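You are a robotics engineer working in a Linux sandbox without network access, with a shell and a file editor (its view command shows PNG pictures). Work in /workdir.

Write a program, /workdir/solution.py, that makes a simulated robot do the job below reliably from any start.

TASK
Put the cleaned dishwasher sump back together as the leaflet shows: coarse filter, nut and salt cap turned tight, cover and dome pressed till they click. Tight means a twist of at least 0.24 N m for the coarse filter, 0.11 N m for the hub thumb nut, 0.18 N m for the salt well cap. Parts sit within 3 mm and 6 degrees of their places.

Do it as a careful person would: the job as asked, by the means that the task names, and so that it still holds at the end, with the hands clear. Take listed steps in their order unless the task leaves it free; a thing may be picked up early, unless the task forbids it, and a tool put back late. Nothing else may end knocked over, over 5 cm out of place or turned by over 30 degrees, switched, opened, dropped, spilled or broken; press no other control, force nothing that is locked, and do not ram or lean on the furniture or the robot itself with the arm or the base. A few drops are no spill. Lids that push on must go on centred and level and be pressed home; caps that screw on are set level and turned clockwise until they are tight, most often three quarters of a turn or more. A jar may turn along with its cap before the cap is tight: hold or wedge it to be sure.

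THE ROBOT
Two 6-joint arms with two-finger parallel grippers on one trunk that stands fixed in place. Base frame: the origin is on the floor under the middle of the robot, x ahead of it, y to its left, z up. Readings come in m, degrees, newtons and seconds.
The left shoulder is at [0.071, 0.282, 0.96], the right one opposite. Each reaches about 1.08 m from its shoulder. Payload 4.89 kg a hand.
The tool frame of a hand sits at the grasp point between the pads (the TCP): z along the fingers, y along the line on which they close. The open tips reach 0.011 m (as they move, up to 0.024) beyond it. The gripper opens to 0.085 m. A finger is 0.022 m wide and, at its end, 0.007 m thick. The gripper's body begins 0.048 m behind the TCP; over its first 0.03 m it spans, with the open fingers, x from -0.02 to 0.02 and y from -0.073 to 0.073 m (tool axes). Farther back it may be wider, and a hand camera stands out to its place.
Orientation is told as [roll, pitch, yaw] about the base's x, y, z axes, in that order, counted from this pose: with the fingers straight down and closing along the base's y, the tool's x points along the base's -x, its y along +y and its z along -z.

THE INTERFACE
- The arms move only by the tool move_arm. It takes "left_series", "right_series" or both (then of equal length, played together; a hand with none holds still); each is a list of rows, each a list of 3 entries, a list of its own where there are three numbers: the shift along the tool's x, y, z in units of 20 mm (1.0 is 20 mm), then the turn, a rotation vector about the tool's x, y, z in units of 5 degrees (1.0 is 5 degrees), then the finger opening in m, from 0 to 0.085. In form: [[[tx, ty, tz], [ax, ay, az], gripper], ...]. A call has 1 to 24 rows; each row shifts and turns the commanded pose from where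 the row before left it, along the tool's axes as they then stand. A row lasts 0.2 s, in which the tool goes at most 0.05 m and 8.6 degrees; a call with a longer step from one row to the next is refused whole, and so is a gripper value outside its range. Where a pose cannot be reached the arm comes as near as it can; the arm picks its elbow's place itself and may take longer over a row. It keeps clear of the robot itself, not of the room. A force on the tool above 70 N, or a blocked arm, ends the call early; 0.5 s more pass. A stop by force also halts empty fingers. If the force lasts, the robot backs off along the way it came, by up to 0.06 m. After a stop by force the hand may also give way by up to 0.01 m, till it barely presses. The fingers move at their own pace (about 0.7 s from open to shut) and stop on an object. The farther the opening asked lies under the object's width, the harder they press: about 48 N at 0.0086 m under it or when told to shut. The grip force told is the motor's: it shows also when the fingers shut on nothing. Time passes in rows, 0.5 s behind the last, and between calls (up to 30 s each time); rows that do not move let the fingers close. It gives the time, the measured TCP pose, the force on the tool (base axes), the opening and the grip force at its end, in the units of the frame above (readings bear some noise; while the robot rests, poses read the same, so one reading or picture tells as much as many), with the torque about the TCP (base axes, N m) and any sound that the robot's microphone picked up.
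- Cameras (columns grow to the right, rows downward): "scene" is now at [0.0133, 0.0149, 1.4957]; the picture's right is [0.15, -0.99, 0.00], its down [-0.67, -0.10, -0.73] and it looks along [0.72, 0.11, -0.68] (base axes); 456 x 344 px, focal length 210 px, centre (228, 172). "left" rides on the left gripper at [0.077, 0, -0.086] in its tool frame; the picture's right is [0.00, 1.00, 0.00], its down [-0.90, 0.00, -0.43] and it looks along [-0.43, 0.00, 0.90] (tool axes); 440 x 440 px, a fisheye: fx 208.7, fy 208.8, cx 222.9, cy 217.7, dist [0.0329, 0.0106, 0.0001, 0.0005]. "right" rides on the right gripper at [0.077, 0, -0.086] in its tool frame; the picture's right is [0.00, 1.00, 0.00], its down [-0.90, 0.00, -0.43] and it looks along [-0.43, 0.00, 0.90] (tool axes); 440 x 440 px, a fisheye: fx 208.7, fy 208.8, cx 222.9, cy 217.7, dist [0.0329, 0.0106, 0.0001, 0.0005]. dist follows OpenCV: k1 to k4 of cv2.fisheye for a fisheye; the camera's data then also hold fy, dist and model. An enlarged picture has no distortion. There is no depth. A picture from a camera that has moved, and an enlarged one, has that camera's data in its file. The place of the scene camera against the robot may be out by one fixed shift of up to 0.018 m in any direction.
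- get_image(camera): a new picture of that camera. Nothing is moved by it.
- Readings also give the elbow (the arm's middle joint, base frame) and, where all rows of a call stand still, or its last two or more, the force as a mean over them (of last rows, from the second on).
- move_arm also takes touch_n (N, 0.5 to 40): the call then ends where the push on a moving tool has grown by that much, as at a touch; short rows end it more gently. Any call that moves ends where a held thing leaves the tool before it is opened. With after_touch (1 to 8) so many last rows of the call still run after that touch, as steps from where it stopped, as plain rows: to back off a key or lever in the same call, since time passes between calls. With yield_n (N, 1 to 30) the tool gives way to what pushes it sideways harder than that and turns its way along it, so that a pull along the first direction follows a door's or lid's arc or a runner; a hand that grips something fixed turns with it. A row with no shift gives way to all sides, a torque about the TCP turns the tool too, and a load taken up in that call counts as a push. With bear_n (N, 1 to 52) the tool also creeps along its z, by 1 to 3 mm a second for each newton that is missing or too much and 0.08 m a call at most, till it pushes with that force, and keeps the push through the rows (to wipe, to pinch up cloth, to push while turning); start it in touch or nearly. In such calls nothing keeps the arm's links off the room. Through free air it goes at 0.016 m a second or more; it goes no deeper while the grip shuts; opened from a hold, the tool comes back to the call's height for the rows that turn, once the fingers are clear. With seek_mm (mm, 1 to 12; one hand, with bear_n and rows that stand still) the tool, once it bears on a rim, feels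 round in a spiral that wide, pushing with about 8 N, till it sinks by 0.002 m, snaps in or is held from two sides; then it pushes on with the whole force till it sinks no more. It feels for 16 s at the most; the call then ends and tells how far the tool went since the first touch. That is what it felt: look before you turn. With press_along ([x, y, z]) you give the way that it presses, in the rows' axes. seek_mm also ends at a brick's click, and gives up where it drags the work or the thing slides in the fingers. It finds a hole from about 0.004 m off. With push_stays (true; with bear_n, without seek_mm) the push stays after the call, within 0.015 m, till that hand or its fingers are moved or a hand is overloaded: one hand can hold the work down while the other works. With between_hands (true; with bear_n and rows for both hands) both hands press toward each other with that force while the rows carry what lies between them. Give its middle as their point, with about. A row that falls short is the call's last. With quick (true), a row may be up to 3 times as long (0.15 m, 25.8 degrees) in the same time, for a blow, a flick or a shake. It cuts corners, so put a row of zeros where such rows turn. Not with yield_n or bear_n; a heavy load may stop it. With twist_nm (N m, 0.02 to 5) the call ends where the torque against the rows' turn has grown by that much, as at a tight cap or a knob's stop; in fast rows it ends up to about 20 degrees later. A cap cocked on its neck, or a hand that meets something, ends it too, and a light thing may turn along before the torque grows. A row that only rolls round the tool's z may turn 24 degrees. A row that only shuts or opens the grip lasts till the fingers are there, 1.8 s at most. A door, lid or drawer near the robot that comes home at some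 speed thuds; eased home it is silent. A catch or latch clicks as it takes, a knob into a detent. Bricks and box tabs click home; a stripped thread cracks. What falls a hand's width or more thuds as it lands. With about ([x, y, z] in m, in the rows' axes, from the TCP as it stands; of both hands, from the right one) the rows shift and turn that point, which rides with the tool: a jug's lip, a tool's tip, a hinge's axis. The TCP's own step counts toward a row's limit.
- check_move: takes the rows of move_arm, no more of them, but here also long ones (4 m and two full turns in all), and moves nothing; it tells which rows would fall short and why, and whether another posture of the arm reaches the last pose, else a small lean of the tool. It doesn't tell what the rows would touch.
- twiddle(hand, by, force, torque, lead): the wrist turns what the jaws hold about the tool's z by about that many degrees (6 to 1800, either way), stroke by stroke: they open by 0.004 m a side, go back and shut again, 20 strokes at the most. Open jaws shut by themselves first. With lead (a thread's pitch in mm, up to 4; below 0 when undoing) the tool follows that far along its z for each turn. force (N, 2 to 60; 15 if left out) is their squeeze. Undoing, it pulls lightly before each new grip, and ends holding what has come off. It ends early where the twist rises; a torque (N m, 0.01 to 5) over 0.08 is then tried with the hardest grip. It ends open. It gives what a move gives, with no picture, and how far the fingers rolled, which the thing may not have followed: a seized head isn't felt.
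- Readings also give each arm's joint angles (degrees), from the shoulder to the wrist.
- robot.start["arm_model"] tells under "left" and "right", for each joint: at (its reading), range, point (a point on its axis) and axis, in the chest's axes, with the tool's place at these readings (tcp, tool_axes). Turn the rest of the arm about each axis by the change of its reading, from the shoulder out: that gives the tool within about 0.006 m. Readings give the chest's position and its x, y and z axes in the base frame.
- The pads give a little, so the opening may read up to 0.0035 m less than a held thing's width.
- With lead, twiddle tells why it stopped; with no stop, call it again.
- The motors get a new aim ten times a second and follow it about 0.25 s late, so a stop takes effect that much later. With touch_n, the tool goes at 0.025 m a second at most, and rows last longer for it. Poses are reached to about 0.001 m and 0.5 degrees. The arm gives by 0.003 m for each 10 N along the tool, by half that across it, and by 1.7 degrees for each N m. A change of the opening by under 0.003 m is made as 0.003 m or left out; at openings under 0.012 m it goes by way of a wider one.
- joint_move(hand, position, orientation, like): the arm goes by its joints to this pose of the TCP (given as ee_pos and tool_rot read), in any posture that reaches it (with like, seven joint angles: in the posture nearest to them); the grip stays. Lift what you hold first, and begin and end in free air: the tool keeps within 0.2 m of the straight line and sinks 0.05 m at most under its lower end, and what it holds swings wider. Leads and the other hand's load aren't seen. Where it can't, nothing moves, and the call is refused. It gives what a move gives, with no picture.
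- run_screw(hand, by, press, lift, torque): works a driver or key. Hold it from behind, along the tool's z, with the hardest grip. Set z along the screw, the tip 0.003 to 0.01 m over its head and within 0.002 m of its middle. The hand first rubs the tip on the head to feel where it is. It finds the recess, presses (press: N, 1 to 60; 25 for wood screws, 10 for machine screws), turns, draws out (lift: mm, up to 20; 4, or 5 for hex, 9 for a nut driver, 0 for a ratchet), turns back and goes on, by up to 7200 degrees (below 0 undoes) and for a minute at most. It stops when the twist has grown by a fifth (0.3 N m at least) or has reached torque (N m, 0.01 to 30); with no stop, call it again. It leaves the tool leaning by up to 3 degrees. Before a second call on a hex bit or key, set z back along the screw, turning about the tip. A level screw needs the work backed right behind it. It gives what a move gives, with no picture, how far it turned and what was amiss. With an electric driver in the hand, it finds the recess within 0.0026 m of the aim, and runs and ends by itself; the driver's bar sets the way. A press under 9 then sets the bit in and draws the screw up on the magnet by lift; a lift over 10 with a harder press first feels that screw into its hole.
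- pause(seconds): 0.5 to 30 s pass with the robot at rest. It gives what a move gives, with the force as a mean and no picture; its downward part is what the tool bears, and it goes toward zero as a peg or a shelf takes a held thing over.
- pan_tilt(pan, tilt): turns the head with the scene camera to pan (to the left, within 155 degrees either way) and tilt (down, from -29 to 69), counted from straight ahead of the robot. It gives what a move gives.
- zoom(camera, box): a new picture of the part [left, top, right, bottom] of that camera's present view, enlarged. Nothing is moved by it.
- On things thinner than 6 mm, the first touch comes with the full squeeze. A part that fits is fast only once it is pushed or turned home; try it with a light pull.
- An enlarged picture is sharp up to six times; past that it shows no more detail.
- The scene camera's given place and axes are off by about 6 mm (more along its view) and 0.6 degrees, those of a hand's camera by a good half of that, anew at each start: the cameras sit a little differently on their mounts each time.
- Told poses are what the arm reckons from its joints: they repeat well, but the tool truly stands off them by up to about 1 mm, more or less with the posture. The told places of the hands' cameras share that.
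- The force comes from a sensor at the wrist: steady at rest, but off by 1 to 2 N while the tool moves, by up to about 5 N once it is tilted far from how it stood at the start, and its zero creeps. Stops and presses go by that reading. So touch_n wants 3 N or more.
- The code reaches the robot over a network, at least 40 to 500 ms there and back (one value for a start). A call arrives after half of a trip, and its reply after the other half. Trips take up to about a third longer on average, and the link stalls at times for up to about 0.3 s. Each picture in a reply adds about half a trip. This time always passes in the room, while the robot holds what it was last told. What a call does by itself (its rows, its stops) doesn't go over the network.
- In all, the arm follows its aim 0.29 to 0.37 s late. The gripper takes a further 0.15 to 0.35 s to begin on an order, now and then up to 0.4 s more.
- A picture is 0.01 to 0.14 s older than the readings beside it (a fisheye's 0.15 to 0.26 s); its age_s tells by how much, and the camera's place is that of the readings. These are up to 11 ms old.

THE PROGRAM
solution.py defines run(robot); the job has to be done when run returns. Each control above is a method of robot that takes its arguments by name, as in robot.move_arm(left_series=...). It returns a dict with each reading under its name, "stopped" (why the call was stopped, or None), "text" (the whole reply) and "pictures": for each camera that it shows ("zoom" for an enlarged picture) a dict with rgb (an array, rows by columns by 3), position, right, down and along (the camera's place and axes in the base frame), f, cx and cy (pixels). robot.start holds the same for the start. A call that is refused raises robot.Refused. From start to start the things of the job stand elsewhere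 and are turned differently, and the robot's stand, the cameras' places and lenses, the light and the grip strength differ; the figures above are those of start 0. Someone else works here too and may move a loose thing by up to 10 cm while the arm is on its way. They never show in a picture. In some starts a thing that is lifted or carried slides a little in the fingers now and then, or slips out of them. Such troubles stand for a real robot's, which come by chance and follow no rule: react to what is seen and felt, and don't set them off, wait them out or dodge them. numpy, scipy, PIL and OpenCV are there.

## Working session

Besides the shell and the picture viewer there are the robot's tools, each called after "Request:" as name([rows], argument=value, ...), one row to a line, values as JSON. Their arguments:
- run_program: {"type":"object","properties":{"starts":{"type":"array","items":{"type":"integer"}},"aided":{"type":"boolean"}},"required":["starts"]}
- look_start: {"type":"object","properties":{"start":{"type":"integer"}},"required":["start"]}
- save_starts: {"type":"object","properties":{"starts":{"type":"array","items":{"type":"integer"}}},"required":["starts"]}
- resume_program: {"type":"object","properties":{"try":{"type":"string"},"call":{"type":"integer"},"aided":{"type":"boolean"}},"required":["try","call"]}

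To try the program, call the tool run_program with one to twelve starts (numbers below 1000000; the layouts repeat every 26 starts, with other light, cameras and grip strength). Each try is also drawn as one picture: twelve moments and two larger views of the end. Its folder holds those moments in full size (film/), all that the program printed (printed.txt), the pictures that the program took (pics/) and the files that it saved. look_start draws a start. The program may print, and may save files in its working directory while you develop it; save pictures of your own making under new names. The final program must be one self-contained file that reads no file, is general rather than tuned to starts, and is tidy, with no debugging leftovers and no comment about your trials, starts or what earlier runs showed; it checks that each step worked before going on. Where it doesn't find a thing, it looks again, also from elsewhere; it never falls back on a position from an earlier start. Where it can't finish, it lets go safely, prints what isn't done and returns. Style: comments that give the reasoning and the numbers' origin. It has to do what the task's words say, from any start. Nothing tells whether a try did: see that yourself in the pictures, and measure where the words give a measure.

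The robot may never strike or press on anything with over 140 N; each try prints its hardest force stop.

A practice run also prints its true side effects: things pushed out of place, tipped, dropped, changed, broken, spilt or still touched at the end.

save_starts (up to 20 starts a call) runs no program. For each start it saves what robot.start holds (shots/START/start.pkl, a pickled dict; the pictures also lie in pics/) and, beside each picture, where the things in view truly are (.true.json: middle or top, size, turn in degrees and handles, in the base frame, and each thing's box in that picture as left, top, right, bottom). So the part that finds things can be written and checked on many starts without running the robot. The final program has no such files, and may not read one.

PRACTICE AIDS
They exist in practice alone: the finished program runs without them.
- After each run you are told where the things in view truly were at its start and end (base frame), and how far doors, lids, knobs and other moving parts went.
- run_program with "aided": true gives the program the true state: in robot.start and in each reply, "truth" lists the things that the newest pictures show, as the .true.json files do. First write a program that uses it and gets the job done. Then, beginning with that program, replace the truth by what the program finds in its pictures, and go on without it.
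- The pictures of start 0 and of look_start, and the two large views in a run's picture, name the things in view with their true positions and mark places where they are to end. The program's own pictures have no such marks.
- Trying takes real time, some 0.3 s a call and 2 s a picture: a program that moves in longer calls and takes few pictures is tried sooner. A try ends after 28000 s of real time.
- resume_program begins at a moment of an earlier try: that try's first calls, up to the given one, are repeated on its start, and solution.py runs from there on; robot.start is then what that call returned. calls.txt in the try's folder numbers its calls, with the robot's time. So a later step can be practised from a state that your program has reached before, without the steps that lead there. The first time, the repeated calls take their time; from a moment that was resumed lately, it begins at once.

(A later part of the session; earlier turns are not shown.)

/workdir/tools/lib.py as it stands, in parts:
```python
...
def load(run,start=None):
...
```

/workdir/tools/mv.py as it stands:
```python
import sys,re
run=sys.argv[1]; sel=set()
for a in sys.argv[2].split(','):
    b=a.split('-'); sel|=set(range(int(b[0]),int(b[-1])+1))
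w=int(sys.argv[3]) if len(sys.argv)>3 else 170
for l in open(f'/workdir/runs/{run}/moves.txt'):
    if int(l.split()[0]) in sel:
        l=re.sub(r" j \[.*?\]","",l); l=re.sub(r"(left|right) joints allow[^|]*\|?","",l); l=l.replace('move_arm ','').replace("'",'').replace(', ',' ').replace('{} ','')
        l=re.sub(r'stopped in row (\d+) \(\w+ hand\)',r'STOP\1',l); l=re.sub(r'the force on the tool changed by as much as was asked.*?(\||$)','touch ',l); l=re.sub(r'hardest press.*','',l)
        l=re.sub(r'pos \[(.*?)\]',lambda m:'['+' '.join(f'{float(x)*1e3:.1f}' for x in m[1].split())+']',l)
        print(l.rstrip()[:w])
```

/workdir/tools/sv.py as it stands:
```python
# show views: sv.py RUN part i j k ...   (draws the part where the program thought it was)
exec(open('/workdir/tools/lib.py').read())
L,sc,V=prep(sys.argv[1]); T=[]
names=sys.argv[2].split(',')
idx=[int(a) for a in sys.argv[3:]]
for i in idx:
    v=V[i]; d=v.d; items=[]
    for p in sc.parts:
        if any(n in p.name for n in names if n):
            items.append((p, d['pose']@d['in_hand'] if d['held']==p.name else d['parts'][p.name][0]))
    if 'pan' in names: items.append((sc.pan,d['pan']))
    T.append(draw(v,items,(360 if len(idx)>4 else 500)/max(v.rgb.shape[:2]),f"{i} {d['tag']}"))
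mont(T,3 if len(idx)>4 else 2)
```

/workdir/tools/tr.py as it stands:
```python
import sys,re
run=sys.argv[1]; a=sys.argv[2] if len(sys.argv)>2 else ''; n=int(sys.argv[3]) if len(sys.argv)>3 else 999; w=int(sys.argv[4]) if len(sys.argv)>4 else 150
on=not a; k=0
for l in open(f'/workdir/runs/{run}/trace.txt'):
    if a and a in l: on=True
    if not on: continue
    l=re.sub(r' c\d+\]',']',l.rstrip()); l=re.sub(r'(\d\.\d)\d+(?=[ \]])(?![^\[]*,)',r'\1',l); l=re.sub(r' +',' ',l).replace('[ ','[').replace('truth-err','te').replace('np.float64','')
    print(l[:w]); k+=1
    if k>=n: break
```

Request:
run_program(starts=[0,1,3,4,7,10,11,12], aided=true)

```text
start 0: the program ran to its end; ended at 2400 s after 1006 calls; force stops 0; side effects: none; picture: runs/027_start0/film.png
truly, at the start (base frame, m): sump pan middle [0.894, 0.091, 0.812], turned 86.0 degrees; check valve middle [0.696, 0.319, 0.759], turned -54.0 degrees; sump sieve middle [0.835, 0.395, 0.761], turned -90.0 degrees; fine filter middle [0.73, 0.4, 0.782], turned -90.0 degrees; bearing ring middle [0.693, -0.038, 0.753], turned -115.0 degrees; short spray arm middle [0.72, 0.13, 0.757], turned -90.0 degrees; float middle [0.905, -0.269, 0.757], turned 119.0 degrees; salt seal middle [0.746, -0.219, 0.753], turned 67.0 degrees; feed pipe middle [0.915, -0.13, 0.784], turned 93.0 degrees; pump cover middle [0.688, 0.462, 0.757], turned 83.0 degrees; coarse filter middle [0.963, 0.458, 0.773], turned -146.0 degrees; hub thumb nut middle [0.691, -0.112, 0.758], turned 20.0 degrees; float dome middle [0.87, -0.187, 0.763], turned 172.0 degrees; salt well cap middle [0.998, -0.129, 0.758], turned -128.0 degrees
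truly, at the end (base frame, m): sump pan middle [0.893, 0.09, 0.812], turned 86.0 degrees; check valve middle [0.947, 0.001, 0.785], turned -76.0 degrees; sump sieve middle [0.949, 0.036, 0.815], turned 86.0 degrees; fine filter middle [0.95, 0.069, 0.79], turned -127.0 degrees; bearing ring middle [0.859, 0.093, 0.843], turned -106.0 degrees; short spray arm middle [0.859, 0.092, 0.855], turned 86.0 degrees; float middle [0.851, 0.193, 0.817], turned 155.0 degrees; salt seal middle [0.713, -0.224, 0.753], turned -25.0 degrees; feed pipe middle [0.811, -0.031, 0.844], turned 100.0 degrees; pump cover middle [0.946, 0.002, 0.793], turned -103.0 degrees; coarse filter middle [0.95, 0.068, 0.808], turned -55.0 degrees; hub thumb nut middle [0.691, -0.112, 0.758], turned 20.0 degrees; float dome middle [0.851, 0.193, 0.824], turned -142.0 degrees; salt well cap middle [0.961, 0.181, 0.826], turned -168.0 degrees; sump board middle [0.87, 0.129, 0.75], turned -90.0 degrees; sump leaflet middle [1.213, 0.039, 0.873], turned -95.0 degrees
FAILED salt seal
FAILED

start 1: the program ran to its end; ended at 1997 s after 953 calls; force stops 0; side effects: su arm is still touched; picture: runs/027_start1/film.png
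truly, at the start (base frame, m): sump pan middle [0.847, 0.03, 0.812], turned -90.0 degrees; check valve middle [0.68, 0.441, 0.754], turned -105.0 degrees; sump sieve middle [0.807, 0.393, 0.761], turned -86.0 degrees; fine filter middle [0.662, 0.229, 0.782], turned 157.0 degrees; bearing ring middle [0.748, -0.195, 0.753], turned 78.0 degrees; short spray arm middle [0.67, 0.03, 0.757], turned -90.0 degrees; float middle [0.973, -0.16, 0.757], turned -149.0 degrees; salt seal middle [0.9, -0.35, 0.753], turned 109.0 degrees; feed pipe middle [0.625, -0.242, 0.784], turned 170.0 degrees; pump cover middle [0.876, 0.24, 0.757], turned -127.0 degrees; coarse filter middle [0.953, 0.332, 0.773], turned 146.0 degrees; hub thumb nut middle [0.832, -0.172, 0.758], turned 52.0 degrees; float dome middle [0.775, -0.298, 0.763], turned 72.0 degrees; salt well cap middle [0.895, -0.257, 0.758], turned -72.0 degrees
truly, at the end (base frame, m): sump pan middle [0.848, 0.029, 0.812], turned -90.0 degrees; check valve middle [0.788, 0.113, 0.785], turned -122.0 degrees; sump sieve middle [0.788, 0.078, 0.815], turned -90.0 degrees; fine filter middle [0.789, 0.048, 0.79], turned 147.0 degrees; bearing ring middle [0.882, 0.029, 0.843], turned 157.0 degrees; short spray arm middle [0.672, 0.029, 0.839], turned -73.0 degrees; salt seal middle [0.919, -0.356, 0.753], turned 73.0 degrees; feed pipe middle [0.921, 0.156, 0.844], turned -159.0 degrees; pump cover middle [0.789, 0.114, 0.793], turned -143.0 degrees; coarse filter middle [0.789, 0.047, 0.808], turned 124.0 degrees; hub thumb nut middle [0.832, -0.172, 0.758], turned 52.0 degrees; float dome middle [0.897, -0.071, 0.824], turned 94.0 degrees; salt well cap middle [0.787, -0.066, 0.826], turned -54.0 degrees; sump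 board middle [0.82, 0.03, 0.75], turned -90.0 degrees
FAILED salt seal
FAILED bearing ring
FAILED

start 3: the program ran to its end; ended at 1972 s after 900 calls; force stops 0; side effects: su nut is still touched; picture: runs/027_start3/film.png
truly, at the start (base frame, m): sump pan middle [0.847, 0.03, 0.812], turned -90.0 degrees; check valve middle [0.671, 0.215, 0.759], turned -67.0 degrees; sump sieve middle [0.785, 0.295, 0.761], turned -90.0 degrees; fine filter middle [0.642, 0.299, 0.782], turned 105.0 degrees; bearing ring middle [0.655, -0.129, 0.753], turned 5.0 degrees; short spray arm middle [0.655, 0.062, 0.757], turned -90.0 degrees; float middle [0.661, -0.191, 0.757], turned 87.0 degrees; salt seal middle [0.855, -0.369, 0.753], turned 100.0 degrees; feed pipe middle [0.935, -0.291, 0.784], turned -7.0 degrees; pump cover middle [0.641, 0.397, 0.757], turned -93.0 degrees; coarse filter middle [0.924, 0.3, 0.773], turned 88.0 degrees; hub thumb nut middle [0.68, -0.24, 0.758], turned -90.0 degrees; float dome middle [0.663, -0.347, 0.763], turned 11.0 degrees; salt well cap middle [0.816, -0.216, 0.758], turned -50.0 degrees
truly, at the end (base frame, m): sump pan middle [0.844, 0.029, 0.812], turned -90.0 degrees; check valve middle [0.785, 0.114, 0.785], turned -69.0 degrees; sump sieve middle [0.785, 0.078, 0.815], turned -90.0 degrees; fine filter middle [0.785, 0.048, 0.79], turned 87.0 degrees; bearing ring middle [0.878, 0.029, 0.843], turned 31.0 degrees; short spray arm middle [0.656, 0.057, 0.757], turned 96.0 degrees; float middle [0.893, -0.071, 0.817], turned 110.0 degrees; salt seal middle [0.853, -0.38, 0.751], turned 102.0 degrees; feed pipe middle [0.918, 0.156, 0.844], turned 33.0 degrees; coarse filter middle [0.785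, 0.047, 0.808], turned -123.0 degrees; hub thumb nut middle [0.877, 0.03, 0.885], turned -65.0 degrees; float dome middle [0.893, -0.07, 0.824], turned 32.0 degrees; salt well cap middle [0.783, -0.066, 0.826], turned -39.0 degrees; sump board middle [0.82, 0.029, 0.75], turned -90.0 degrees; sump leaflet middle [1.151, 0.128, 0.873], turned -96.0 degrees
FAILED salt seal
FAILED spray arm
FAILED

start 4: the program ran to its end; ended at 2370 s after 967 calls; force stops 0; side effects: none; picture: runs/027_start4/film.png
truly, at the start (base frame, m): sump pan middle [0.847, 0.13, 0.812], turned -90.0 degrees; check valve middle [0.625, 0.426, 0.759], turned 84.0 degrees; sump sieve middle [0.785, 0.395, 0.761], turned -90.0 degrees; fine filter middle [0.649, 0.344, 0.782], turned 29.0 degrees; bearing ring middle [0.674, -0.035, 0.753], turned 55.0 degrees; short spray arm middle [0.67, 0.13, 0.757], turned -90.0 degrees; float middle [0.776, -0.175, 0.757], turned 141.0 degrees; salt seal middle [0.975, -0.094, 0.753], turned 58.0 degrees; feed pipe middle [0.674, -0.261, 0.784], turned 152.0 degrees; pump cover middle [0.896, 0.413, 0.757], turned 7.0 degrees; coarse filter middle [0.816, 0.525, 0.77], turned 61.0 degrees; hub thumb nut middle [0.717, -0.14, 0.758], turned 22.0 degrees; float dome middle [0.75, -0.073, 0.763], turned -138.0 degrees; salt well cap middle [0.865, -0.242, 0.758], turned 47.0 degrees
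truly, at the end (base frame, m): sump pan middle [0.7, -0.118, 0.812], turned -124.0 degrees; check valve middle [0.698, -0.014, 0.785], turned 0.0 degrees; sump sieve middle [0.679, -0.045, 0.815], turned -123.0 degrees; fine filter middle [0.661, -0.07, 0.79], turned -44.0 degrees; bearing ring middle [0.728, -0.136, 0.843], turned 33.0 degrees; short spray arm middle [0.728, -0.137, 0.855], turned 52.0 degrees; float middle [0.684, -0.228, 0.817], turned 140.0 degrees; salt seal middle [0.625, -0.283, 0.75], turned 92.0 degrees; feed pipe middle [0.832, -0.055, 0.844], turned 150.0 degrees; pump cover middle [0.699, -0.015, 0.793], turned -82.0 degrees; coarse filter middle [0.661, -0.07, 0.808], turned -48.0 degrees; hub thumb nut middle [0.728, -0.136, 0.872], turned 13.0 degrees; float dome middle [0.685, -0.228, 0.824], turned -129.0 degrees; salt well cap middle [0.596, -0.163, 0.826], turned 30.0 degrees; sump board middle [0.818, 0.126, 0.75], turned -90.0 degrees; sump leaflet middle [1.155, 0.187, 0.873], turned -93.0 degrees
FAILED salt seal
FAILED spray arm
FAILED

start 7: the program ran to its end; ended at 2225 s after 933 calls; force stops 0; side effects: su arm is still touched; picture: runs/027_start7/film.png
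truly, at the start (base frame, m): sump pan middle [0.847, 0.03, 0.812], turned -90.0 degrees; check valve middle [0.748, 0.273, 0.759], turned 82.0 degrees; sump sieve middle [0.836, 0.366, 0.761], turned 4.0 degrees; fine filter middle [0.654, 0.413, 0.782], turned -135.0 degrees; bearing ring middle [0.828, -0.354, 0.753], turned -172.0 degrees; short spray arm middle [0.67, 0.03, 0.757], turned -90.0 degrees; float middle [0.723, -0.322, 0.757], turned -171.0 degrees; salt seal middle [0.833, -0.252, 0.753], turned 126.0 degrees; feed pipe middle [0.892, -0.329, 0.784], turned -27.0 degrees; pump cover middle [0.81, 0.265, 0.757], turned 93.0 degrees; coarse filter middle [0.981, 0.232, 0.773], turned 27.0 degrees; hub thumb nut middle [0.695, -0.19, 0.758], turned 139.0 degrees; float dome middle [0.651, -0.311, 0.763], turned 79.0 degrees; salt well cap middle [0.942, -0.248, 0.758], turned 174.0 degrees; sump board middle [0.82, 0.03, 0.75], turned -90.0 degrees
truly, at the end (base frame, m): sump pan middle [0.847, 0.03, 0.812], turned -90.0 degrees; check valve middle [0.79, 0.115, 0.785], turned 73.0 degrees; sump sieve middle [0.789, 0.08, 0.815], turned -90.0 degrees; fine filter middle [0.654, 0.413, 0.782], turned -135.0 degrees; bearing ring middle [0.88, 0.031, 0.843], turned -157.0 degrees; short spray arm middle [0.672, 0.03, 0.84], turned -72.0 degrees; float middle [0.895, -0.069, 0.817], turned -155.0 degrees; salt seal middle [0.886, -0.257, 0.753], turned 72.0 degrees; feed pipe middle [0.922, 0.155, 0.844], turned 6.0 degrees; pump cover middle [0.789, 0.115, 0.793], turned 47.0 degrees; coarse filter middle [0.789, 0.048, 0.808], turned -111.0 degrees; hub thumb nut middle [0.695, -0.19, 0.758], turned 139.0 degrees; float dome middle [0.895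, -0.07, 0.824], turned 92.0 degrees; salt well cap middle [0.785, -0.065, 0.826], turned -177.0 degrees; sump board middle [0.82, 0.03, 0.75], turned -90.0 degrees
FAILED fine filter
FAILED salt seal
FAILED

start 10: the program ran to its end; ended at 1835 s after 758 calls; force stops 1, the hardest at 70 N; side effects: su arm is still touched; picture: runs/027_start10/film.png
truly, at the start (base frame, m): sump pan middle [0.897, 0.08, 0.812], turned -90.0 degrees; check valve middle [0.729, 0.509, 0.75], turned 96.0 degrees; sump sieve middle [0.835, 0.345, 0.761], turned -90.0 degrees; fine filter middle [0.842, 0.534, 0.765], turned 171.0 degrees; bearing ring middle [0.746, -0.146, 0.753], turned -40.0 degrees; short spray arm middle [0.72, 0.08, 0.757], turned -90.0 degrees; float middle [0.783, -0.225, 0.757], turned 164.0 degrees; salt seal middle [0.827, -0.124, 0.753], turned 164.0 degrees; feed pipe middle [0.86, -0.305, 0.784], turned -163.0 degrees; pump cover middle [0.924, 0.394, 0.757], turned -15.0 degrees; coarse filter middle [0.722, 0.429, 0.773], turned 110.0 degrees; hub thumb nut middle [0.977, -0.198, 0.758], turned -26.0 degrees; float dome middle [0.924, -0.318, 0.763], turned -109.0 degrees; salt well cap middle [1.014, -0.119, 0.758], turned 176.0 degrees; sump board middle [0.87, 0.08, 0.75], turned -90.0 degrees
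truly, at the end (base frame, m): sump pan middle [0.898, 0.079, 0.812], turned -90.0 degrees; check valve middle [0.84, 0.164, 0.785], turned 125.0 degrees; sump sieve middle [0.84, 0.128, 0.815], turned -90.0 degrees; fine filter middle [0.839, 0.096, 0.79], turned 147.0 degrees; bearing ring middle [0.932, 0.079, 0.843], turned -19.0 degrees; short spray arm middle [0.724, 0.081, 0.84], turned -72.0 degrees; float middle [0.947, -0.02, 0.817], turned 176.0 degrees; salt seal middle [0.833, -0.117, 0.753], turned 150.0 degrees; feed pipe middle [0.972, 0.204, 0.844], turned -116.0 degrees; pump cover middle [0.839, 0.164, 0.793], turned -68.0 degrees; coarse filter middle [0.839, 0.097, 0.808], turned 54.0 degrees; hub thumb nut middle [0.977, -0.198, 0.758], turned -26.0 degrees; float dome middle [0.947, -0.021, 0.824], turned -89.0 degrees; salt well cap middle [0.836, -0.016, 0.826], turned 141.0 degrees; sump board middle [0.87, 0.08, 0.75], turned -90.0 degrees
FAILED salt seal
FAILED

start 11: the program ran to its end; ended at 1844 s after 792 calls; force stops 0; side effects: su nut is still touched; picture: runs/027_start11/film.png
truly, at the start (base frame, m): sump pan middle [0.897, 0.08, 0.812], turned -90.0 degrees; check valve middle [0.697, 0.258, 0.759], turned -148.0 degrees; sump sieve middle [0.876, 0.441, 0.761], turned -26.0 degrees; fine filter middle [0.73, 0.35, 0.782], turned -90.0 degrees; bearing ring middle [0.676, -0.173, 0.753], turned -76.0 degrees; short spray arm middle [0.72, 0.08, 0.757], turned -90.0 degrees; float middle [0.745, -0.176, 0.757], turned 59.0 degrees; salt seal middle [1.015, -0.146, 0.753], turned 50.0 degrees; feed pipe middle [0.875, -0.14, 0.784], turned 39.0 degrees; pump cover middle [0.722, 0.489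, 0.754], turned -108.0 degrees; coarse filter middle [0.901, 0.313, 0.773], turned -11.0 degrees; hub thumb nut middle [0.876, -0.192, 0.758], turned -43.0 degrees; float dome middle [0.717, -0.311, 0.763], turned 57.0 degrees; salt well cap middle [0.995, -0.272, 0.758], turned -110.0 degrees
truly, at the end (base frame, m): sump pan middle [0.911, 0.074, 0.822], turned -92.0 degrees; check valve middle [0.858, 0.161, 0.79], turned -155.0 degrees; sump sieve middle [0.855, 0.126, 0.819], turned -93.0 degrees; fine filter middle [0.856, 0.094, 0.794], turned -170.0 degrees; bearing ring middle [0.941, 0.072, 0.855], turned -94.0 degrees; short spray arm middle [0.725, 0.08, 0.757], turned -72.0 degrees; float middle [0.954, -0.028, 0.831], turned 72.0 degrees; salt seal middle [0.846, -0.019, 0.817], turned 73.0 degrees; feed pipe middle [0.988, 0.197, 0.86], turned 63.0 degrees; coarse filter middle [0.854, 0.094, 0.812], turned 153.0 degrees; hub thumb nut middle [0.938, 0.073, 0.897], turned -31.0 degrees; float dome middle [0.954, -0.028, 0.837], turned 83.0 degrees; salt well cap middle [0.845, -0.019, 0.83], turned -101.0 degrees; sump board middle [0.87, 0.08, 0.75], turned -90.0 degrees; sump leaflet middle [1.199, 0.102, 0.873], turned -87.0 degrees
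FAILED salt seal
FAILED spray arm
FAILED

start 12: the program ran to its end; ended at 670 s after 302 calls; force stops 0; side effects: none; picture: runs/027_start12/film.png
truly, at the start (base frame, m): sump pan middle [0.847, 0.03, 0.812], turned -90.0 degrees; check valve middle [0.657, 0.304, 0.759], turned 25.0 degrees; sump sieve middle [0.841, 0.395, 0.761], turned 3.0 degrees; fine filter middle [0.967, 0.231, 0.782], turned 85.0 degrees; bearing ring middle [0.706, -0.24, 0.753], turned 173.0 degrees; short spray arm middle [0.68, -0.024, 0.757], turned 91.0 degrees; float middle [0.671, -0.18, 0.757], turned 130.0 degrees; salt seal middle [0.786, -0.179, 0.753], turned 105.0 degrees; feed pipe middle [0.946, -0.284, 0.784], turned 160.0 degrees; pump cover middle [0.676, 0.218, 0.757], turned -178.0 degrees; coarse filter middle [0.88, 0.276, 0.773], turned 116.0 degrees; hub thumb nut middle [0.737, -0.378, 0.755], turned -102.0 degrees; float dome middle [0.68, -0.31, 0.763], turned -90.0 degrees; salt well cap middle [0.81, -0.352, 0.758], turned -167.0 degrees
truly, at the end (base frame, m): sump pan middle [0.847, 0.03, 0.812], turned -90.0 degrees; check valve middle [0.789, 0.114, 0.785], turned 19.0 degrees; sump sieve middle [0.788, 0.079, 0.815], turned -91.0 degrees; fine filter middle [0.789, 0.048, 0.79], turned 65.0 degrees; bearing ring middle [0.706, -0.24, 0.753], turned 173.0 degrees; short spray arm middle [0.68, -0.024, 0.757], turned 91.0 degrees; float middle [0.671, -0.18, 0.757], turned 130.0 degrees; salt seal middle [0.786, -0.179, 0.753], turned 105.0 degrees; feed pipe middle [0.946, -0.284, 0.784], turned 160.0 degrees; pump cover middle [0.788, 0.115, 0.793], turned -141.0 degrees; coarse filter middle [0.778, 0.042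, 0.845], turned -160.0 degrees; hub thumb nut middle [0.737, -0.378, 0.755], turned -102.0 degrees; float dome middle [0.68, -0.31, 0.763], turned -90.0 degrees; salt well cap middle [0.81, -0.352, 0.758], turned -167.0 degrees; sump board middle [0.82, 0.03, 0.75], turned -90.0 degrees; sump leaflet middle [1.164, 0.075, 0.873], turned -85.0 degrees
FAILED
```

```bash
cd /workdir; for s in 0 1 3 4 7 10 11 12; do echo "== s$s"; grep -E "TROUBLE|Error" runs/027_start$s/trace.txt | sed -E 's/ v[0-9]+ c[0-9]+//; s/TROUBLE //; s/the //g' | cut -c1-75 | paste -sd'|' | cut -c1-1100; done
```

```text
== s0
[289 650s] coarse filter is not in fingers|[377 833s] salt seal is not in fingers|[406 905s] salt seal has slipped out of fingers|[436 977s] salt seal has slid too far in fingers|[462 1036s] salt seal has slipped out of fingers|[487 1097s] salt seal is not in fingers|[489 1102s] salt seal: salt seal is not in fingers|[795 1776s] spray arm does not go into its seat|[797 1777s] spray arm has slid too far in fingers|[897 2069s] spray arm is not to be found|[979 2315s] spray arm is not to be found|    if NOW[0]>CAP[0] or CALLS[0]>CAP[1] or time.time()-T0>CAP[2]: raise Run|RuntimeError: dev cap
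== s1
[130 290s] sump sieve has slipped out of fingers|[335 730s] salt seal is not in fingers|[358 780s] salt seal is not in fingers|[382 831s] salt seal is not in fingers|[404 880s] salt seal is not in fingers|[425 927s] salt seal is not in fingers|[427 933s] salt seal: salt seal is not in fingers|[762 1629s] bearing ring is not to be found|[840 1775s] bearing ring is not to be found|[910 1914s] bearing ring is not to be found|[910 1914s] bearing ring: bearing ring is not to be found|[926 1946s] spray arm has slid too far in fingers|[928 1948s] spray arm has slid too far in fingers|[951 1995s] spray arm has slid too far in fingers|[953 1997s] spray arm has slid too far in fingers|    if NT[0]>MAXT[0] or time.time()-T0>MAXT[1]: raise RuntimeError('dev abo|RuntimeError: dev abort
== s3
[214 504s] left arm did not get through (fell short)|[367 840s] salt seal is not in fingers|[390 890s] salt seal is not in fingers|[412 938s] salt seal is not in fingers|[434 986s] salt seal is not in fingers|[457 1039s] salt seal is not in fingers|[459 1045s] salt seal: salt seal is not in fingers|[703 1570s] spray arm has slid too far in fingers|[733 1626s] spray arm has slid too far in fingers|[763 1683s] spray arm has slid too far in fingers|[793 1740s] spray arm has slid too far in fingers|[823 1797s] spray arm has slid too far in fingers|[836 1822s] spray arm: spray arm has slid too far in fingers|[882 1939s] hub thumb nut does not come free|[900 1972s] hub thumb nut does not come free|    if NT[0]>MAXT[0] or time.time()-T0>MAXT[1]: raise RuntimeError('dev abo|RuntimeError: dev abort
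== s4
[317 712s] salt seal is not in fingers|[339 761s] salt seal is not in fingers|[360 810s] salt seal is not in fingers|[381 860s] salt seal is not in fingers|[383 867s] salt seal: salt seal is not in fingers|[590 1339s] spray arm has slid too far in fingers|[592 1341s] spray arm has slid too far in fingers|[722 1700s] spray arm is not to be found|[796 1898s] spray arm is not to be found|[884 2192s] spray arm is not to be found|[884 2192s] spray arm: spray arm is not to be found|[912 2250s] hub thumb nut does not go into its seat|[954 2333s] hub thumb nut does not go into its seat|[955 2336s] left arm did not get through (fell short)|[967 2369s] pan is not to be seen|    if NT[0]>MAXT[0] or time.time()-T0>MAXT[1]: raise RuntimeError('dev abo|RuntimeError: dev abort
== s7
[229 553s] fine filter is not to be found|[295 723s] fine filter is not to be found|[357 888s] fine filter is not to be found|[411 1029s] fine filter is not to be found|[477 1196s] fine filter is not to be found|[477 1196s] fine filter: fine filter is not to be found|[610 1508s] salt seal is not in fingers|[631 1555s] salt seal is not in fingers|[652 1602s] salt seal is not in fingers|[675 1654s] salt seal has slipped out of fingers|[699 1708s] salt seal is not in fingers|[701 1714s] salt seal: salt seal is not in fingers|[908 2169s] spray arm has slid too far in fingers|[910 2172s] spray arm has slid too far in fingers|[933 2225s] spray arm has slid too far in fingers|    if NT[0]>MAXT[0] or time.time()-T0>MAXT[1]: raise RuntimeError('dev abo|RuntimeError: dev abort
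== s10
[346 837s] salt seal is not in fingers|[367 892s] salt seal is not in fingers|[388 945s] salt seal is not in fingers|[410 997s] salt seal is not in fingers|[431 1050s] salt seal is not in fingers|[433 1057s] salt seal: salt seal is not in fingers|[664 1625s] spray arm has slid too far in fingers|[666 1627s] spray arm has slid too far in fingers|[689 1680s] spray arm has slid too far in fingers|[691 1683s] spray arm has slid too far in fingers|[712 1731s] spray arm has slid too far in fingers|[714 1733s] spray arm has slid too far in fingers|[735 1783s] spray arm has slid too far in fingers|[737 1786s] spray arm has slid too far in fingers|[758 1834s] spray arm has slid too far in fingers|    if NT[0]>MAXT[0] or time.time()-T0>MAXT[1]: raise RuntimeError('dev abo|RuntimeError: dev abort
== s11
[307 713s] salt seal is not in fingers|[366 854s] salt seal: salt seal is not in fingers|[617 1458s] spray arm has slid too far in fingers|[619 1461s] spray arm has slid too far in fingers|[640 1507s] spray arm has slid too far in fingers|[642 1509s] spray arm has slid too far in fingers|[663 1556s] spray arm has slid too far in fingers|[665 1559s] spray arm has slid too far in fingers|[686 1605s] spray arm has slid too far in fingers|[688 1607s] spray arm has slid too far in fingers|[709 1655s] spray arm has slid too far in fingers|[711 1657s] spray arm has slid too far in fingers|[715 1672s] spray arm: spray arm has slid too far in fingers|[749 1742s] hub thumb nut does not go into its seat|[792 1844s] hub thumb nut does not go into its seat|    if NT[0]>MAXT[0] or time.time()-T0>MAXT[1]: raise RuntimeError('dev abo|RuntimeError: dev abort
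== s12
[94 242s] pump cover is no longer where it was|[231 519s] left arm did not get through (fell short)|[259 581s] left arm did not get through (fell short)|[287 643s] left arm did not get through (fell short)|[288 644s] left arm did not get through (fell short)|[291 652s] left arm did not get through (stopped in row 1 (left hand): arm |[292 653s] left arm did not get through (stopped in row 1 (left hand): arm |[293 653s] left arm did not get through (stopped in row 1 (left hand): arm |[293 653s] left camera gets no free view|[294 654s] left arm did not get through (stopped in row 1 (left hand): arm |[295 655s] left arm did not get through (stopped in row 1 (left hand): arm |[296 656s] left arm did not get through (stopped in row 1 (left hand): arm |[300 669s] left arm did not get through (stopped in row 1 (left hand): arm |[301 669s] left arm did not get through (stopped in row 1 (left hand): arm |[302 670s] left arm did not get through (stopped in row 1 (left hand): arm |    if NT[0]>MAXT[0] or time.time()-T0>MAXT[1]: raise RuntimeError('dev abo|RuntimeError: dev abort
```

```bash
cd /workdir; python tools/tr.py 027_start11 "===== salt seal" 34 170; tail -8 runs/027_start12/trace.txt | cut -c1-200
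```

```text
[267 617s v74] ===== salt seal
[271 626s v76] inspect salt seal True [1014.8 -146.1 750.2] yaw 8.5 tilt 0.1 te [-0.1 -0.1 1.2] ttilt 0 [0.82, 0.82, 0.82, 0.8]
[271 626s v76] carry right 12.7 pitch 24 w6 c10.5 tipz 6.3 [718.4 -99.3 750.5] yaw 0.0 tilt 0.0
[281 658s v77] picked, corrected by [-0.1 0.4 0.0] gap 0.0 36.0 [0.8]
[284 663s v78] in hand [6.2 1.3 -2.2] [-72.2 0.7 -163.8] te [-0.1 0.8 1.6] ttilt 1 [0.35, 0.34, 0.76, 0.8, 0.81, 0.7]
[288 672s v78] lowered, short -0.1 F [1.4 0. 1.4]
[295 686s v80] pan [885.4 79.6 750.5] yaw -90.0 tilt 0.0 [0.54, 0.57, 0.4] truth [897. 79. 812.] None
[299 695s v82] inspect salt seal True [719.0 -100.2 750.3] yaw 14.2 tilt 0.2 te [-1. 0.7 1.3] ttilt 0 [0.81, 0.81, 0.81, 0.8]
[299 695s v82] carry right 5.2 pitch 0 w6 c4.2 tipz 3.8 seat
[307 713s v83] TROUBLE the salt seal is not in the fingers
[314 732s v85] pan [883.6 79.7 750.5] yaw -89.7 tilt 0.0 [0.56, 0.59, 0.5] truth [897. 79. 812.] None
[320 746s v88] cands salt seal False 0.1 3s [([722.0, -102.0, 754.0], 0, 0.79), ([839.0, -11.0, 815.0], 0, 0.44), ([839.0, -11.0, 815.0], 0, 0.44)] ([0.723, -0.102, 0.753
[324 756s v90] inspect salt seal True [722.6 -102.5 750.9] yaw -6.2 tilt 0.1 te [-0.3 -0.5 1.9] ttilt 0 [0.84, 0.84, 0.84, 0.8]
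[324 756s v90] carry left 5.1 pitch 0 w6 c4.2 tipz 3.8 seat
[334 782s v91] picked, corrected by [0.4 0.2 0.1] gap 0.0 38.9 [0.8]
[337 786s v92] in hand [-0.5 1.4 -0.3] [-0.3 -0. -15.3] te [-0.2 0.7 2.8] ttilt 0 [0.83, 0.83, 0.82, 0.83, 0.83, 0.6]
[341 793s v92] lowered, short 17.4 F [-0.1 0.6 0. ]
[348 807s v94] pan [884.9 78.9 750.5] yaw -89.7 tilt 0.0 [0.52, 0.5, 0.4] truth [897. 79. 812.] None
[352 815s v96] inspect salt seal True [834.2 -15.0 823.2] yaw -151.1 tilt 10.8 te [-1.0 0.3 1.1] ttilt 11 beside 1.5 above 12.6 deg 10.8 [0.48, 0.48, 0.52, 0.49, 0.52, 0.
[352 815s v96] push down
[358 832s v97] pan [884.7 78.8 750.5] yaw -89.8 tilt 0.0 [0.52, 0.57, 0.5] truth [897. 79. 812.] None
[362 839s v99] inspect salt seal True [834.4 -16.5 820.9] yaw 161.4 tilt 1.6 te [-0.6 0.4 1.9] ttilt 1 beside 0.6 above 10.4 deg 1.6 [0.52, 0.39, 0.52, 0.4, 0.5, 0.42, 0.
[362 839s v99] push down
[366 854s v99] TROUBLE salt seal: the salt seal is not in the fingers
[366 854s v99] ===== float
[370 862s v101] inspect float True [744.8 -176.5 750.5] yaw -1.3 tilt 0.0 te [-0.1 -0.5 1.4] ttilt 0 [0.81, 0.81, 0.8, 0.8]
[370 862s v101] carry left 2.7 pitch 24 w30 c2.0 tipz 11.0 seat
[379 885s v102] picked, corrected by [0.7 0.1 0.1] gap 0.0 19.2 [0.8]
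[382 890s v103] in hand [0.3 1.2 -0.6] [-12.3 0.1 -26.8] te [-0.0 0.8 1.5] ttilt 1 [0.86, 0.87, 0.86, 0.87, 0.87, 0.8]
[386 898s v103] lowered, short 0.4 F [0.9 0.9 1.2]
[391 907s v104] pan [884.6 78.8 750.5] yaw -89.9 tilt 0.0 [0.51, 0.56, 0.5] truth [897. 79. 812.] None
[395 914s v106] inspect float True [944.4 -21.0 810.7] yaw -14.9 tilt 0.8 te [-0.6 0.0 1.5] ttilt 0 beside 0.6 above 0.2 deg 0.8 [0.85, 0.8]
[395 914s v106] ===== salt well cap
[399 922s v108] inspect salt well cap True [995.0 -271.4 750.4] yaw -2.4 tilt 0.2 te [0.0 0.5 1.9] ttilt 0 [0.73, 0.73, 0.74, 0.73, 0.75, 0.74, 0.73, 0.73, 0.74, 0.74, 0.
  File "solution.py", line 1093, in travel
    raise Trouble(f"the {self.side} arm did not get through ({stopped or 'fell short'})")
          ~~~~~~~^^^^^^^^^^^^^^^^^^^^^^^^^^^^^^^^^^^^^^^^^^^^^^^^^^^^^^^^^^^^^^^^^^^^^^^^
  File "solution.py", line 2065, in _tr
    if NT[0]>MAXT[0] or time.time()-T0>MAXT[1]: raise RuntimeError('dev abort')
                                                ^^^^^^^^^^^^^^^^^^^^^^^^^^^^^^^
RuntimeError: dev abort
```

```bash
cd /workdir; python tools/mv.py 027_start11 276-281,304-307,330-343,353-356,363-366 150; echo; for s in 0 1 3 4 7 10; do grep -A14 "===== salt seal" runs/027_start$s/trace.txt | grep -E "carry" | cut -c1-80 | head -2; done
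```

```text
277 right 3 {touch_n: 4} [1012.4 -172.4 791.9] rot [0.1 -23.7 8.3] F [0.4 0.5 0.0] M [-0.03 0.05 0.0] gap 0.0163 0.2
278 right 5 {touch_n: 4} [1012.5 -172.4 779.3] rot [0.1 -23.7 8.3] F [0.6 0.8 0.5] M [-0.06 0.08 -0.01] gap 0.0163 0.0
279 right 5 [1012.4 -172.4 779.3] rot [0.1 -23.7 8.3] F [0.5 0.4 0.5] M [-0.03 0.06 0.0] gap 0.004 35.8
280 right 3 {touch_n: 7} [1013.0 -171.7 788.8] rot [0.1 -23.7 8.3] F [0.9 0.1 -0.2] M [0.02 0.11 0.01] gap 0.004 36.1
281 right 8 [1012.2 -171.6 863.3] rot [0.1 -24.2 8.3] F [0.8 0.4 -0.2] M [0.0 0.1 -0.01] gap 0.004 36.0
304 right 3 {touch_n: 4} [712.7 -75.3 791.5] rot [0.2 -0.1 14.4] F [0.6 -0.3 0.1] M [0.04 0.09 0.02] gap 0.016 0.0
305 right 5 {touch_n: 4} [712.8 -75.5 778.6] rot [0.1 -0.1 14.4] F [0.5 0.3 0.2] M [-0.04 0.07 0.02] gap 0.016 0.0
306 right 5 [712.7 -75.4 779.0] rot [0.1 -0.1 14.3] F [0.1 0.4 1.4] M [-0.05 0.08 -0.01] gap 0.0064 39.4
307 right 3 {touch_n: 7} [712.5 -74.8 788.0] rot [0.2 -0.1 14.4] F [0.4 -0.3 0.4] M [0.06 0.08 0.0] gap 0.0 32.2 STOP3: the held thing left the tool; 
330 left 3 {touch_n: 4} [732.3 -78.0 790.7] rot [-0.2 0.1 -21.5] F [-0.3 0.6 1.2] M [-0.08 -0.06 0.03] gap 0.0168 0.1
331 left 5 {touch_n: 4} [732.2 -78.3 777.0] rot [-0.2 0.1 -21.5] F [-0.9 1.4 1.9] M [-0.21 -0.14 0.03] gap 0.0168 0.0
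332 left 5 [732.2 -78.3 777.1] rot [-0.2 0.1 -21.5] F [-0.7 1.4 2.2] M [-0.24 -0.13 0.05] gap 0.0067 39.2
333 left 3 {touch_n: 7} [731.4 -77.5 787.9] rot [-0.2 0.1 -21.5] F [-0.7 1.4 0.6] M [-0.21 -0.13 0.02] gap 0.0067 39.4
334 left 8 [731.3 -78.1 861.3] rot [0.5 0.0 -21.5] F [-0.9 0.8 1.2] M [-0.12 -0.12 0.02] gap 0.0067 38.9
335 left 9 [840.1 9.6 879.8] rot [-0.2 -0.1 -14.8] F [-0.5 0.8 0.7] M [-0.13 -0.08 0.01] gap 0.0067 39.7
336 left 2 [840.1 9.6 879.8] rot [-0.2 0.0 -14.8] F [-1.0 1.0 0.5] M [-0.15 -0.16 0.02] gap 0.0067 39.0
338 left 2 [839.7 8.4 879.7] rot [-0.2 -0.1 -14.8] F [-1.1 1.2 0.5] M [-0.18 -0.17 0.0] gap 0.0067 39.2
339 left 3 {touch_n: 5.0} [839.6 8.6 867.4] rot [-0.2 0.0 -14.8] F [0.0 0.8 1.4] M [-0.12 -0.01 0.0] gap 0.0067 39.4
340 left 2 {touch_n: 5.0} [838.5 7.6 860.6] rot [-0.2 -0.1 -14.8] F [-0.5 1.1 1.0] M [-0.15 -0.07 0.02] gap 0.0067 39.4
341 left 16 {touch_n: 5.0} [839.6 8.1 853.9] rot [-0.2 0.0 -14.8] F [-0.1 0.6 0.0] M [-0.06 -0.09 0.04] gap 0.0067 39.2 STOP6: touch
342 left 5 [838.7 7.8 854.3] rot [-0.2 0.0 -14.8] F [-0.8 1.2 1.4] M [-0.17 -0.13 0.01] gap 0.016 0.0
343 left 4 [838.8 8.0 864.3] rot [-0.2 0.0 -14.8] F [-0.1 0.8 0.2] M [-0.13 -0.01 0.01] gap 0.016 0.1
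353 left 16 [835.1 -16.2 882.2] rot [0.3 0.1 -14.7] F [-0.4 1.0 1.6] M [-0.16 -0.07 0.02] gap 0.0509 0.0
354 left 3 {touch_n: 5.0} [834.9 -16.1 867.3] rot [0.3 0.1 -14.7] F [-1.3 0.8 1.0] M [-0.12 -0.21 0.03] gap 0.0509 0.0
355 left 10 {touch_n: 5.0} [835.0 -15.5 847.3] rot [0.3 0.2 -14.7] F [-0.1 1.3 0.8] M [-0.19 -0.02 0.03] gap 0.0509 0.1 STOP10: touch
356 left 5 [834.7 -16.9 883.2] rot [0.3 0.0 -15.2] F [-0.4 1.7 0.2] M [-0.22 -0.07 0.01] gap 0.0509 0.1
363 left 19 [834.6 -15.6 882.9] rot [-0.3 0.1 -14.9] F [-0.9 2.0 1.0] M [-0.3 -0.11 0.0] gap 0.0509 0.1
364 left 4 {touch_n: 5.0} [834.0 -16.6 867.2] rot [-0.3 0.1 -14.9] F [-0.9 1.4 1.1] M [-0.18 -0.15 0.01] gap 0.0509 0.1
365 left 10 {touch_n: 5.0} [835.3 -16.5 846.3] rot [-0.3 0.1 -14.9] F [0.1 0.8 0.6] M [-0.1 0.0 0.01] gap 0.0509 0.1 STOP10: touch
366 left 5 [834.4 -16.8 882.3] rot [0.1 0.2 -15.4] F [0.0 0.8 0.5] M [-0.15 -0.02 0.01] gap 0.0509 0.1

[368 807s v83 c125] carry left 8.6 pitch 8 w6 c7.1 tipz 5.0 seat
[395 875s v91 c137] carry left 8.5 pitch 8 w6 c7.1 tipz 5.0 seat
[326 704s v88 c132] carry right 5.3 pitch 0 w6 c4.2 tipz 3.8 seat
[351 763s v96 c140] carry right 5.2 pitch 0 w6 c4.2 tipz 3.8 seat
[358 816s v89 c129] carry right 5.3 pitch 0 w6 c4.2 tipz 3.8 seat
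[383 872s v97 c136] carry right 5.2 pitch 0 w6 c4.2 tipz 3.8 seat
[283 632s v81 c116] carry right 9.5 pitch 16 w6 c8.3 tipz 5.5 [ 668.62 -212.4   
[309 693s v86 c122] carry right 5.1 pitch 0 w6 c4.2 tipz 3.8 seat
[602 1488s v242 c429] carry right 5.1 pitch 0 w6 c4.2 tipz 3.8 seat
[624 1537s v249 c435] carry right 5.2 pitch 0 w6 c4.2 tipz 3.8 seat
[338 811s v97 c138] carry right 5.4 pitch 0 w6 c4.2 tipz 3.8 seat
[360 871s v104 c147] carry right 5.1 pitch 0 w6 c4.2 tipz 3.8 seat
```

```bash
cd /workdir; python - <<'E'
import pickle
L=pickle.load(open('/workdir/runs/027_start11/log.pkl','rb'))
for i in (76,92,96,99,104,108,112,115,118): 
    d=L['views'][i-1]; t=d['truth']['salt seal']; print(i,d['tag'],t['centre'],t['size'],t['tilt'],t['foot_top_z'])
E
for s in 0 4 5 7 8 9; do python tools/tr.py 025_start$s "===== salt seal" 12 150 | awk '/===== float/{exit} {print}' | grep -E "carry|lowered|above|TROUBLE|push" | cut -c1-135; echo; done; python tools/sv.py 027_start11 none 91 94 95 97 98 75
```

```text
76 inspect:salt seal [1.015, -0.146, 0.753] [0.058, 0.058, 0.008] 0 [0.749, 0.757]
92 look_in_hand:salt seal [0.835, -0.015, 0.855] [0.058, 0.058, 0.008] 0 [0.851, 0.86]
96 inspect:salt seal [0.835, -0.016, 0.826] [0.058, 0.058, 0.008] 11 [0.815, 0.836]
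99 inspect:salt seal [0.835, -0.017, 0.823] [0.058, 0.058, 0.008] 1 [0.818, 0.828]
104 locate_pan:float [0.835, -0.017, 0.822] [0.058, 0.058, 0.008] 0 [0.818, 0.826]
108 inspect:salt well cap [0.835, -0.017, 0.822] [0.058, 0.058, 0.008] 0 [0.818, 0.826]
112 locate_pan:salt well cap [0.835, -0.017, 0.819] [0.058, 0.058, 0.008] 0 [0.815, 0.823]
115 locate_pan:salt well cap [0.835, -0.017, 0.813] [0.058, 0.058, 0.008] 0 [0.809, 0.817]
118 inspect:float dome [0.835, -0.017, 0.813] [0.058, 0.058, 0.008] 0 [0.809, 0.817]
[381 783s v87] carry left 4.8 pitch 8 w6 c3.0 tipz 4.7 seat
[402 825s v90] lowered, short 16.0 F [0.9 -3. 0.4]
[409 837s v92] inspect salt seal True [963.3 179.6 820.2] yaw 56.4 tilt 7.8 te [1.5 -1.8 -3.7] ttilt 1 beside 0.8 above 10.9 deg 7.8 [0
[409 837s v92] push down
[420 861s v95] inspect salt seal True [963.5 181.1 811.2] yaw -5.3 tilt 2.4 te [1.5 -1. -11.7] ttilt 1 beside 1.1 above 2.0 deg 2.4 [0.

[303 637s v79] carry right 7.1 pitch 16 w6 c5.3 tipz 6.2 seat
[316 668s v80] TROUBLE the salt seal is not in the fingers
[323 684s v82] carry right 7.0 pitch 16 w6 c5.3 tipz 6.2 seat
[331 706s v83] TROUBLE the salt seal is not in the fingers
[338 719s v85] carry right 7.0 pitch 16 w6 c5.3 tipz 6.2 seat
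[351 745s v86] TROUBLE the salt seal is not in the fingers
[358 760s v88] carry right 7.1 pitch 16 w6 c5.3 tipz 6.2 seat


[266 629s v73] TROUBLE the right camera gets no free view
[268 638s v73] TROUBLE the left camera gets no free view
[268 638s v73] TROUBLE the right camera gets no free view

[401 804s v95] carry right 3.0 pitch 0 w6 c2.5 tipz 4.5 seat
[411 824s v96] TROUBLE the salt seal is not in the fingers
[417 836s v98] carry right 3.0 pitch 0 w6 c2.5 tipz 4.5 seat
[424 851s v99] TROUBLE the salt seal is not in the fingers
[430 863s v101] carry right 3.0 pitch 0 w6 c2.5 tipz 4.5 seat
[442 885s v102] TROUBLE the salt seal is not in the fingers
[448 897s v104] carry right 3.0 pitch 0 w6 c2.5 tipz 4.5 seat
```

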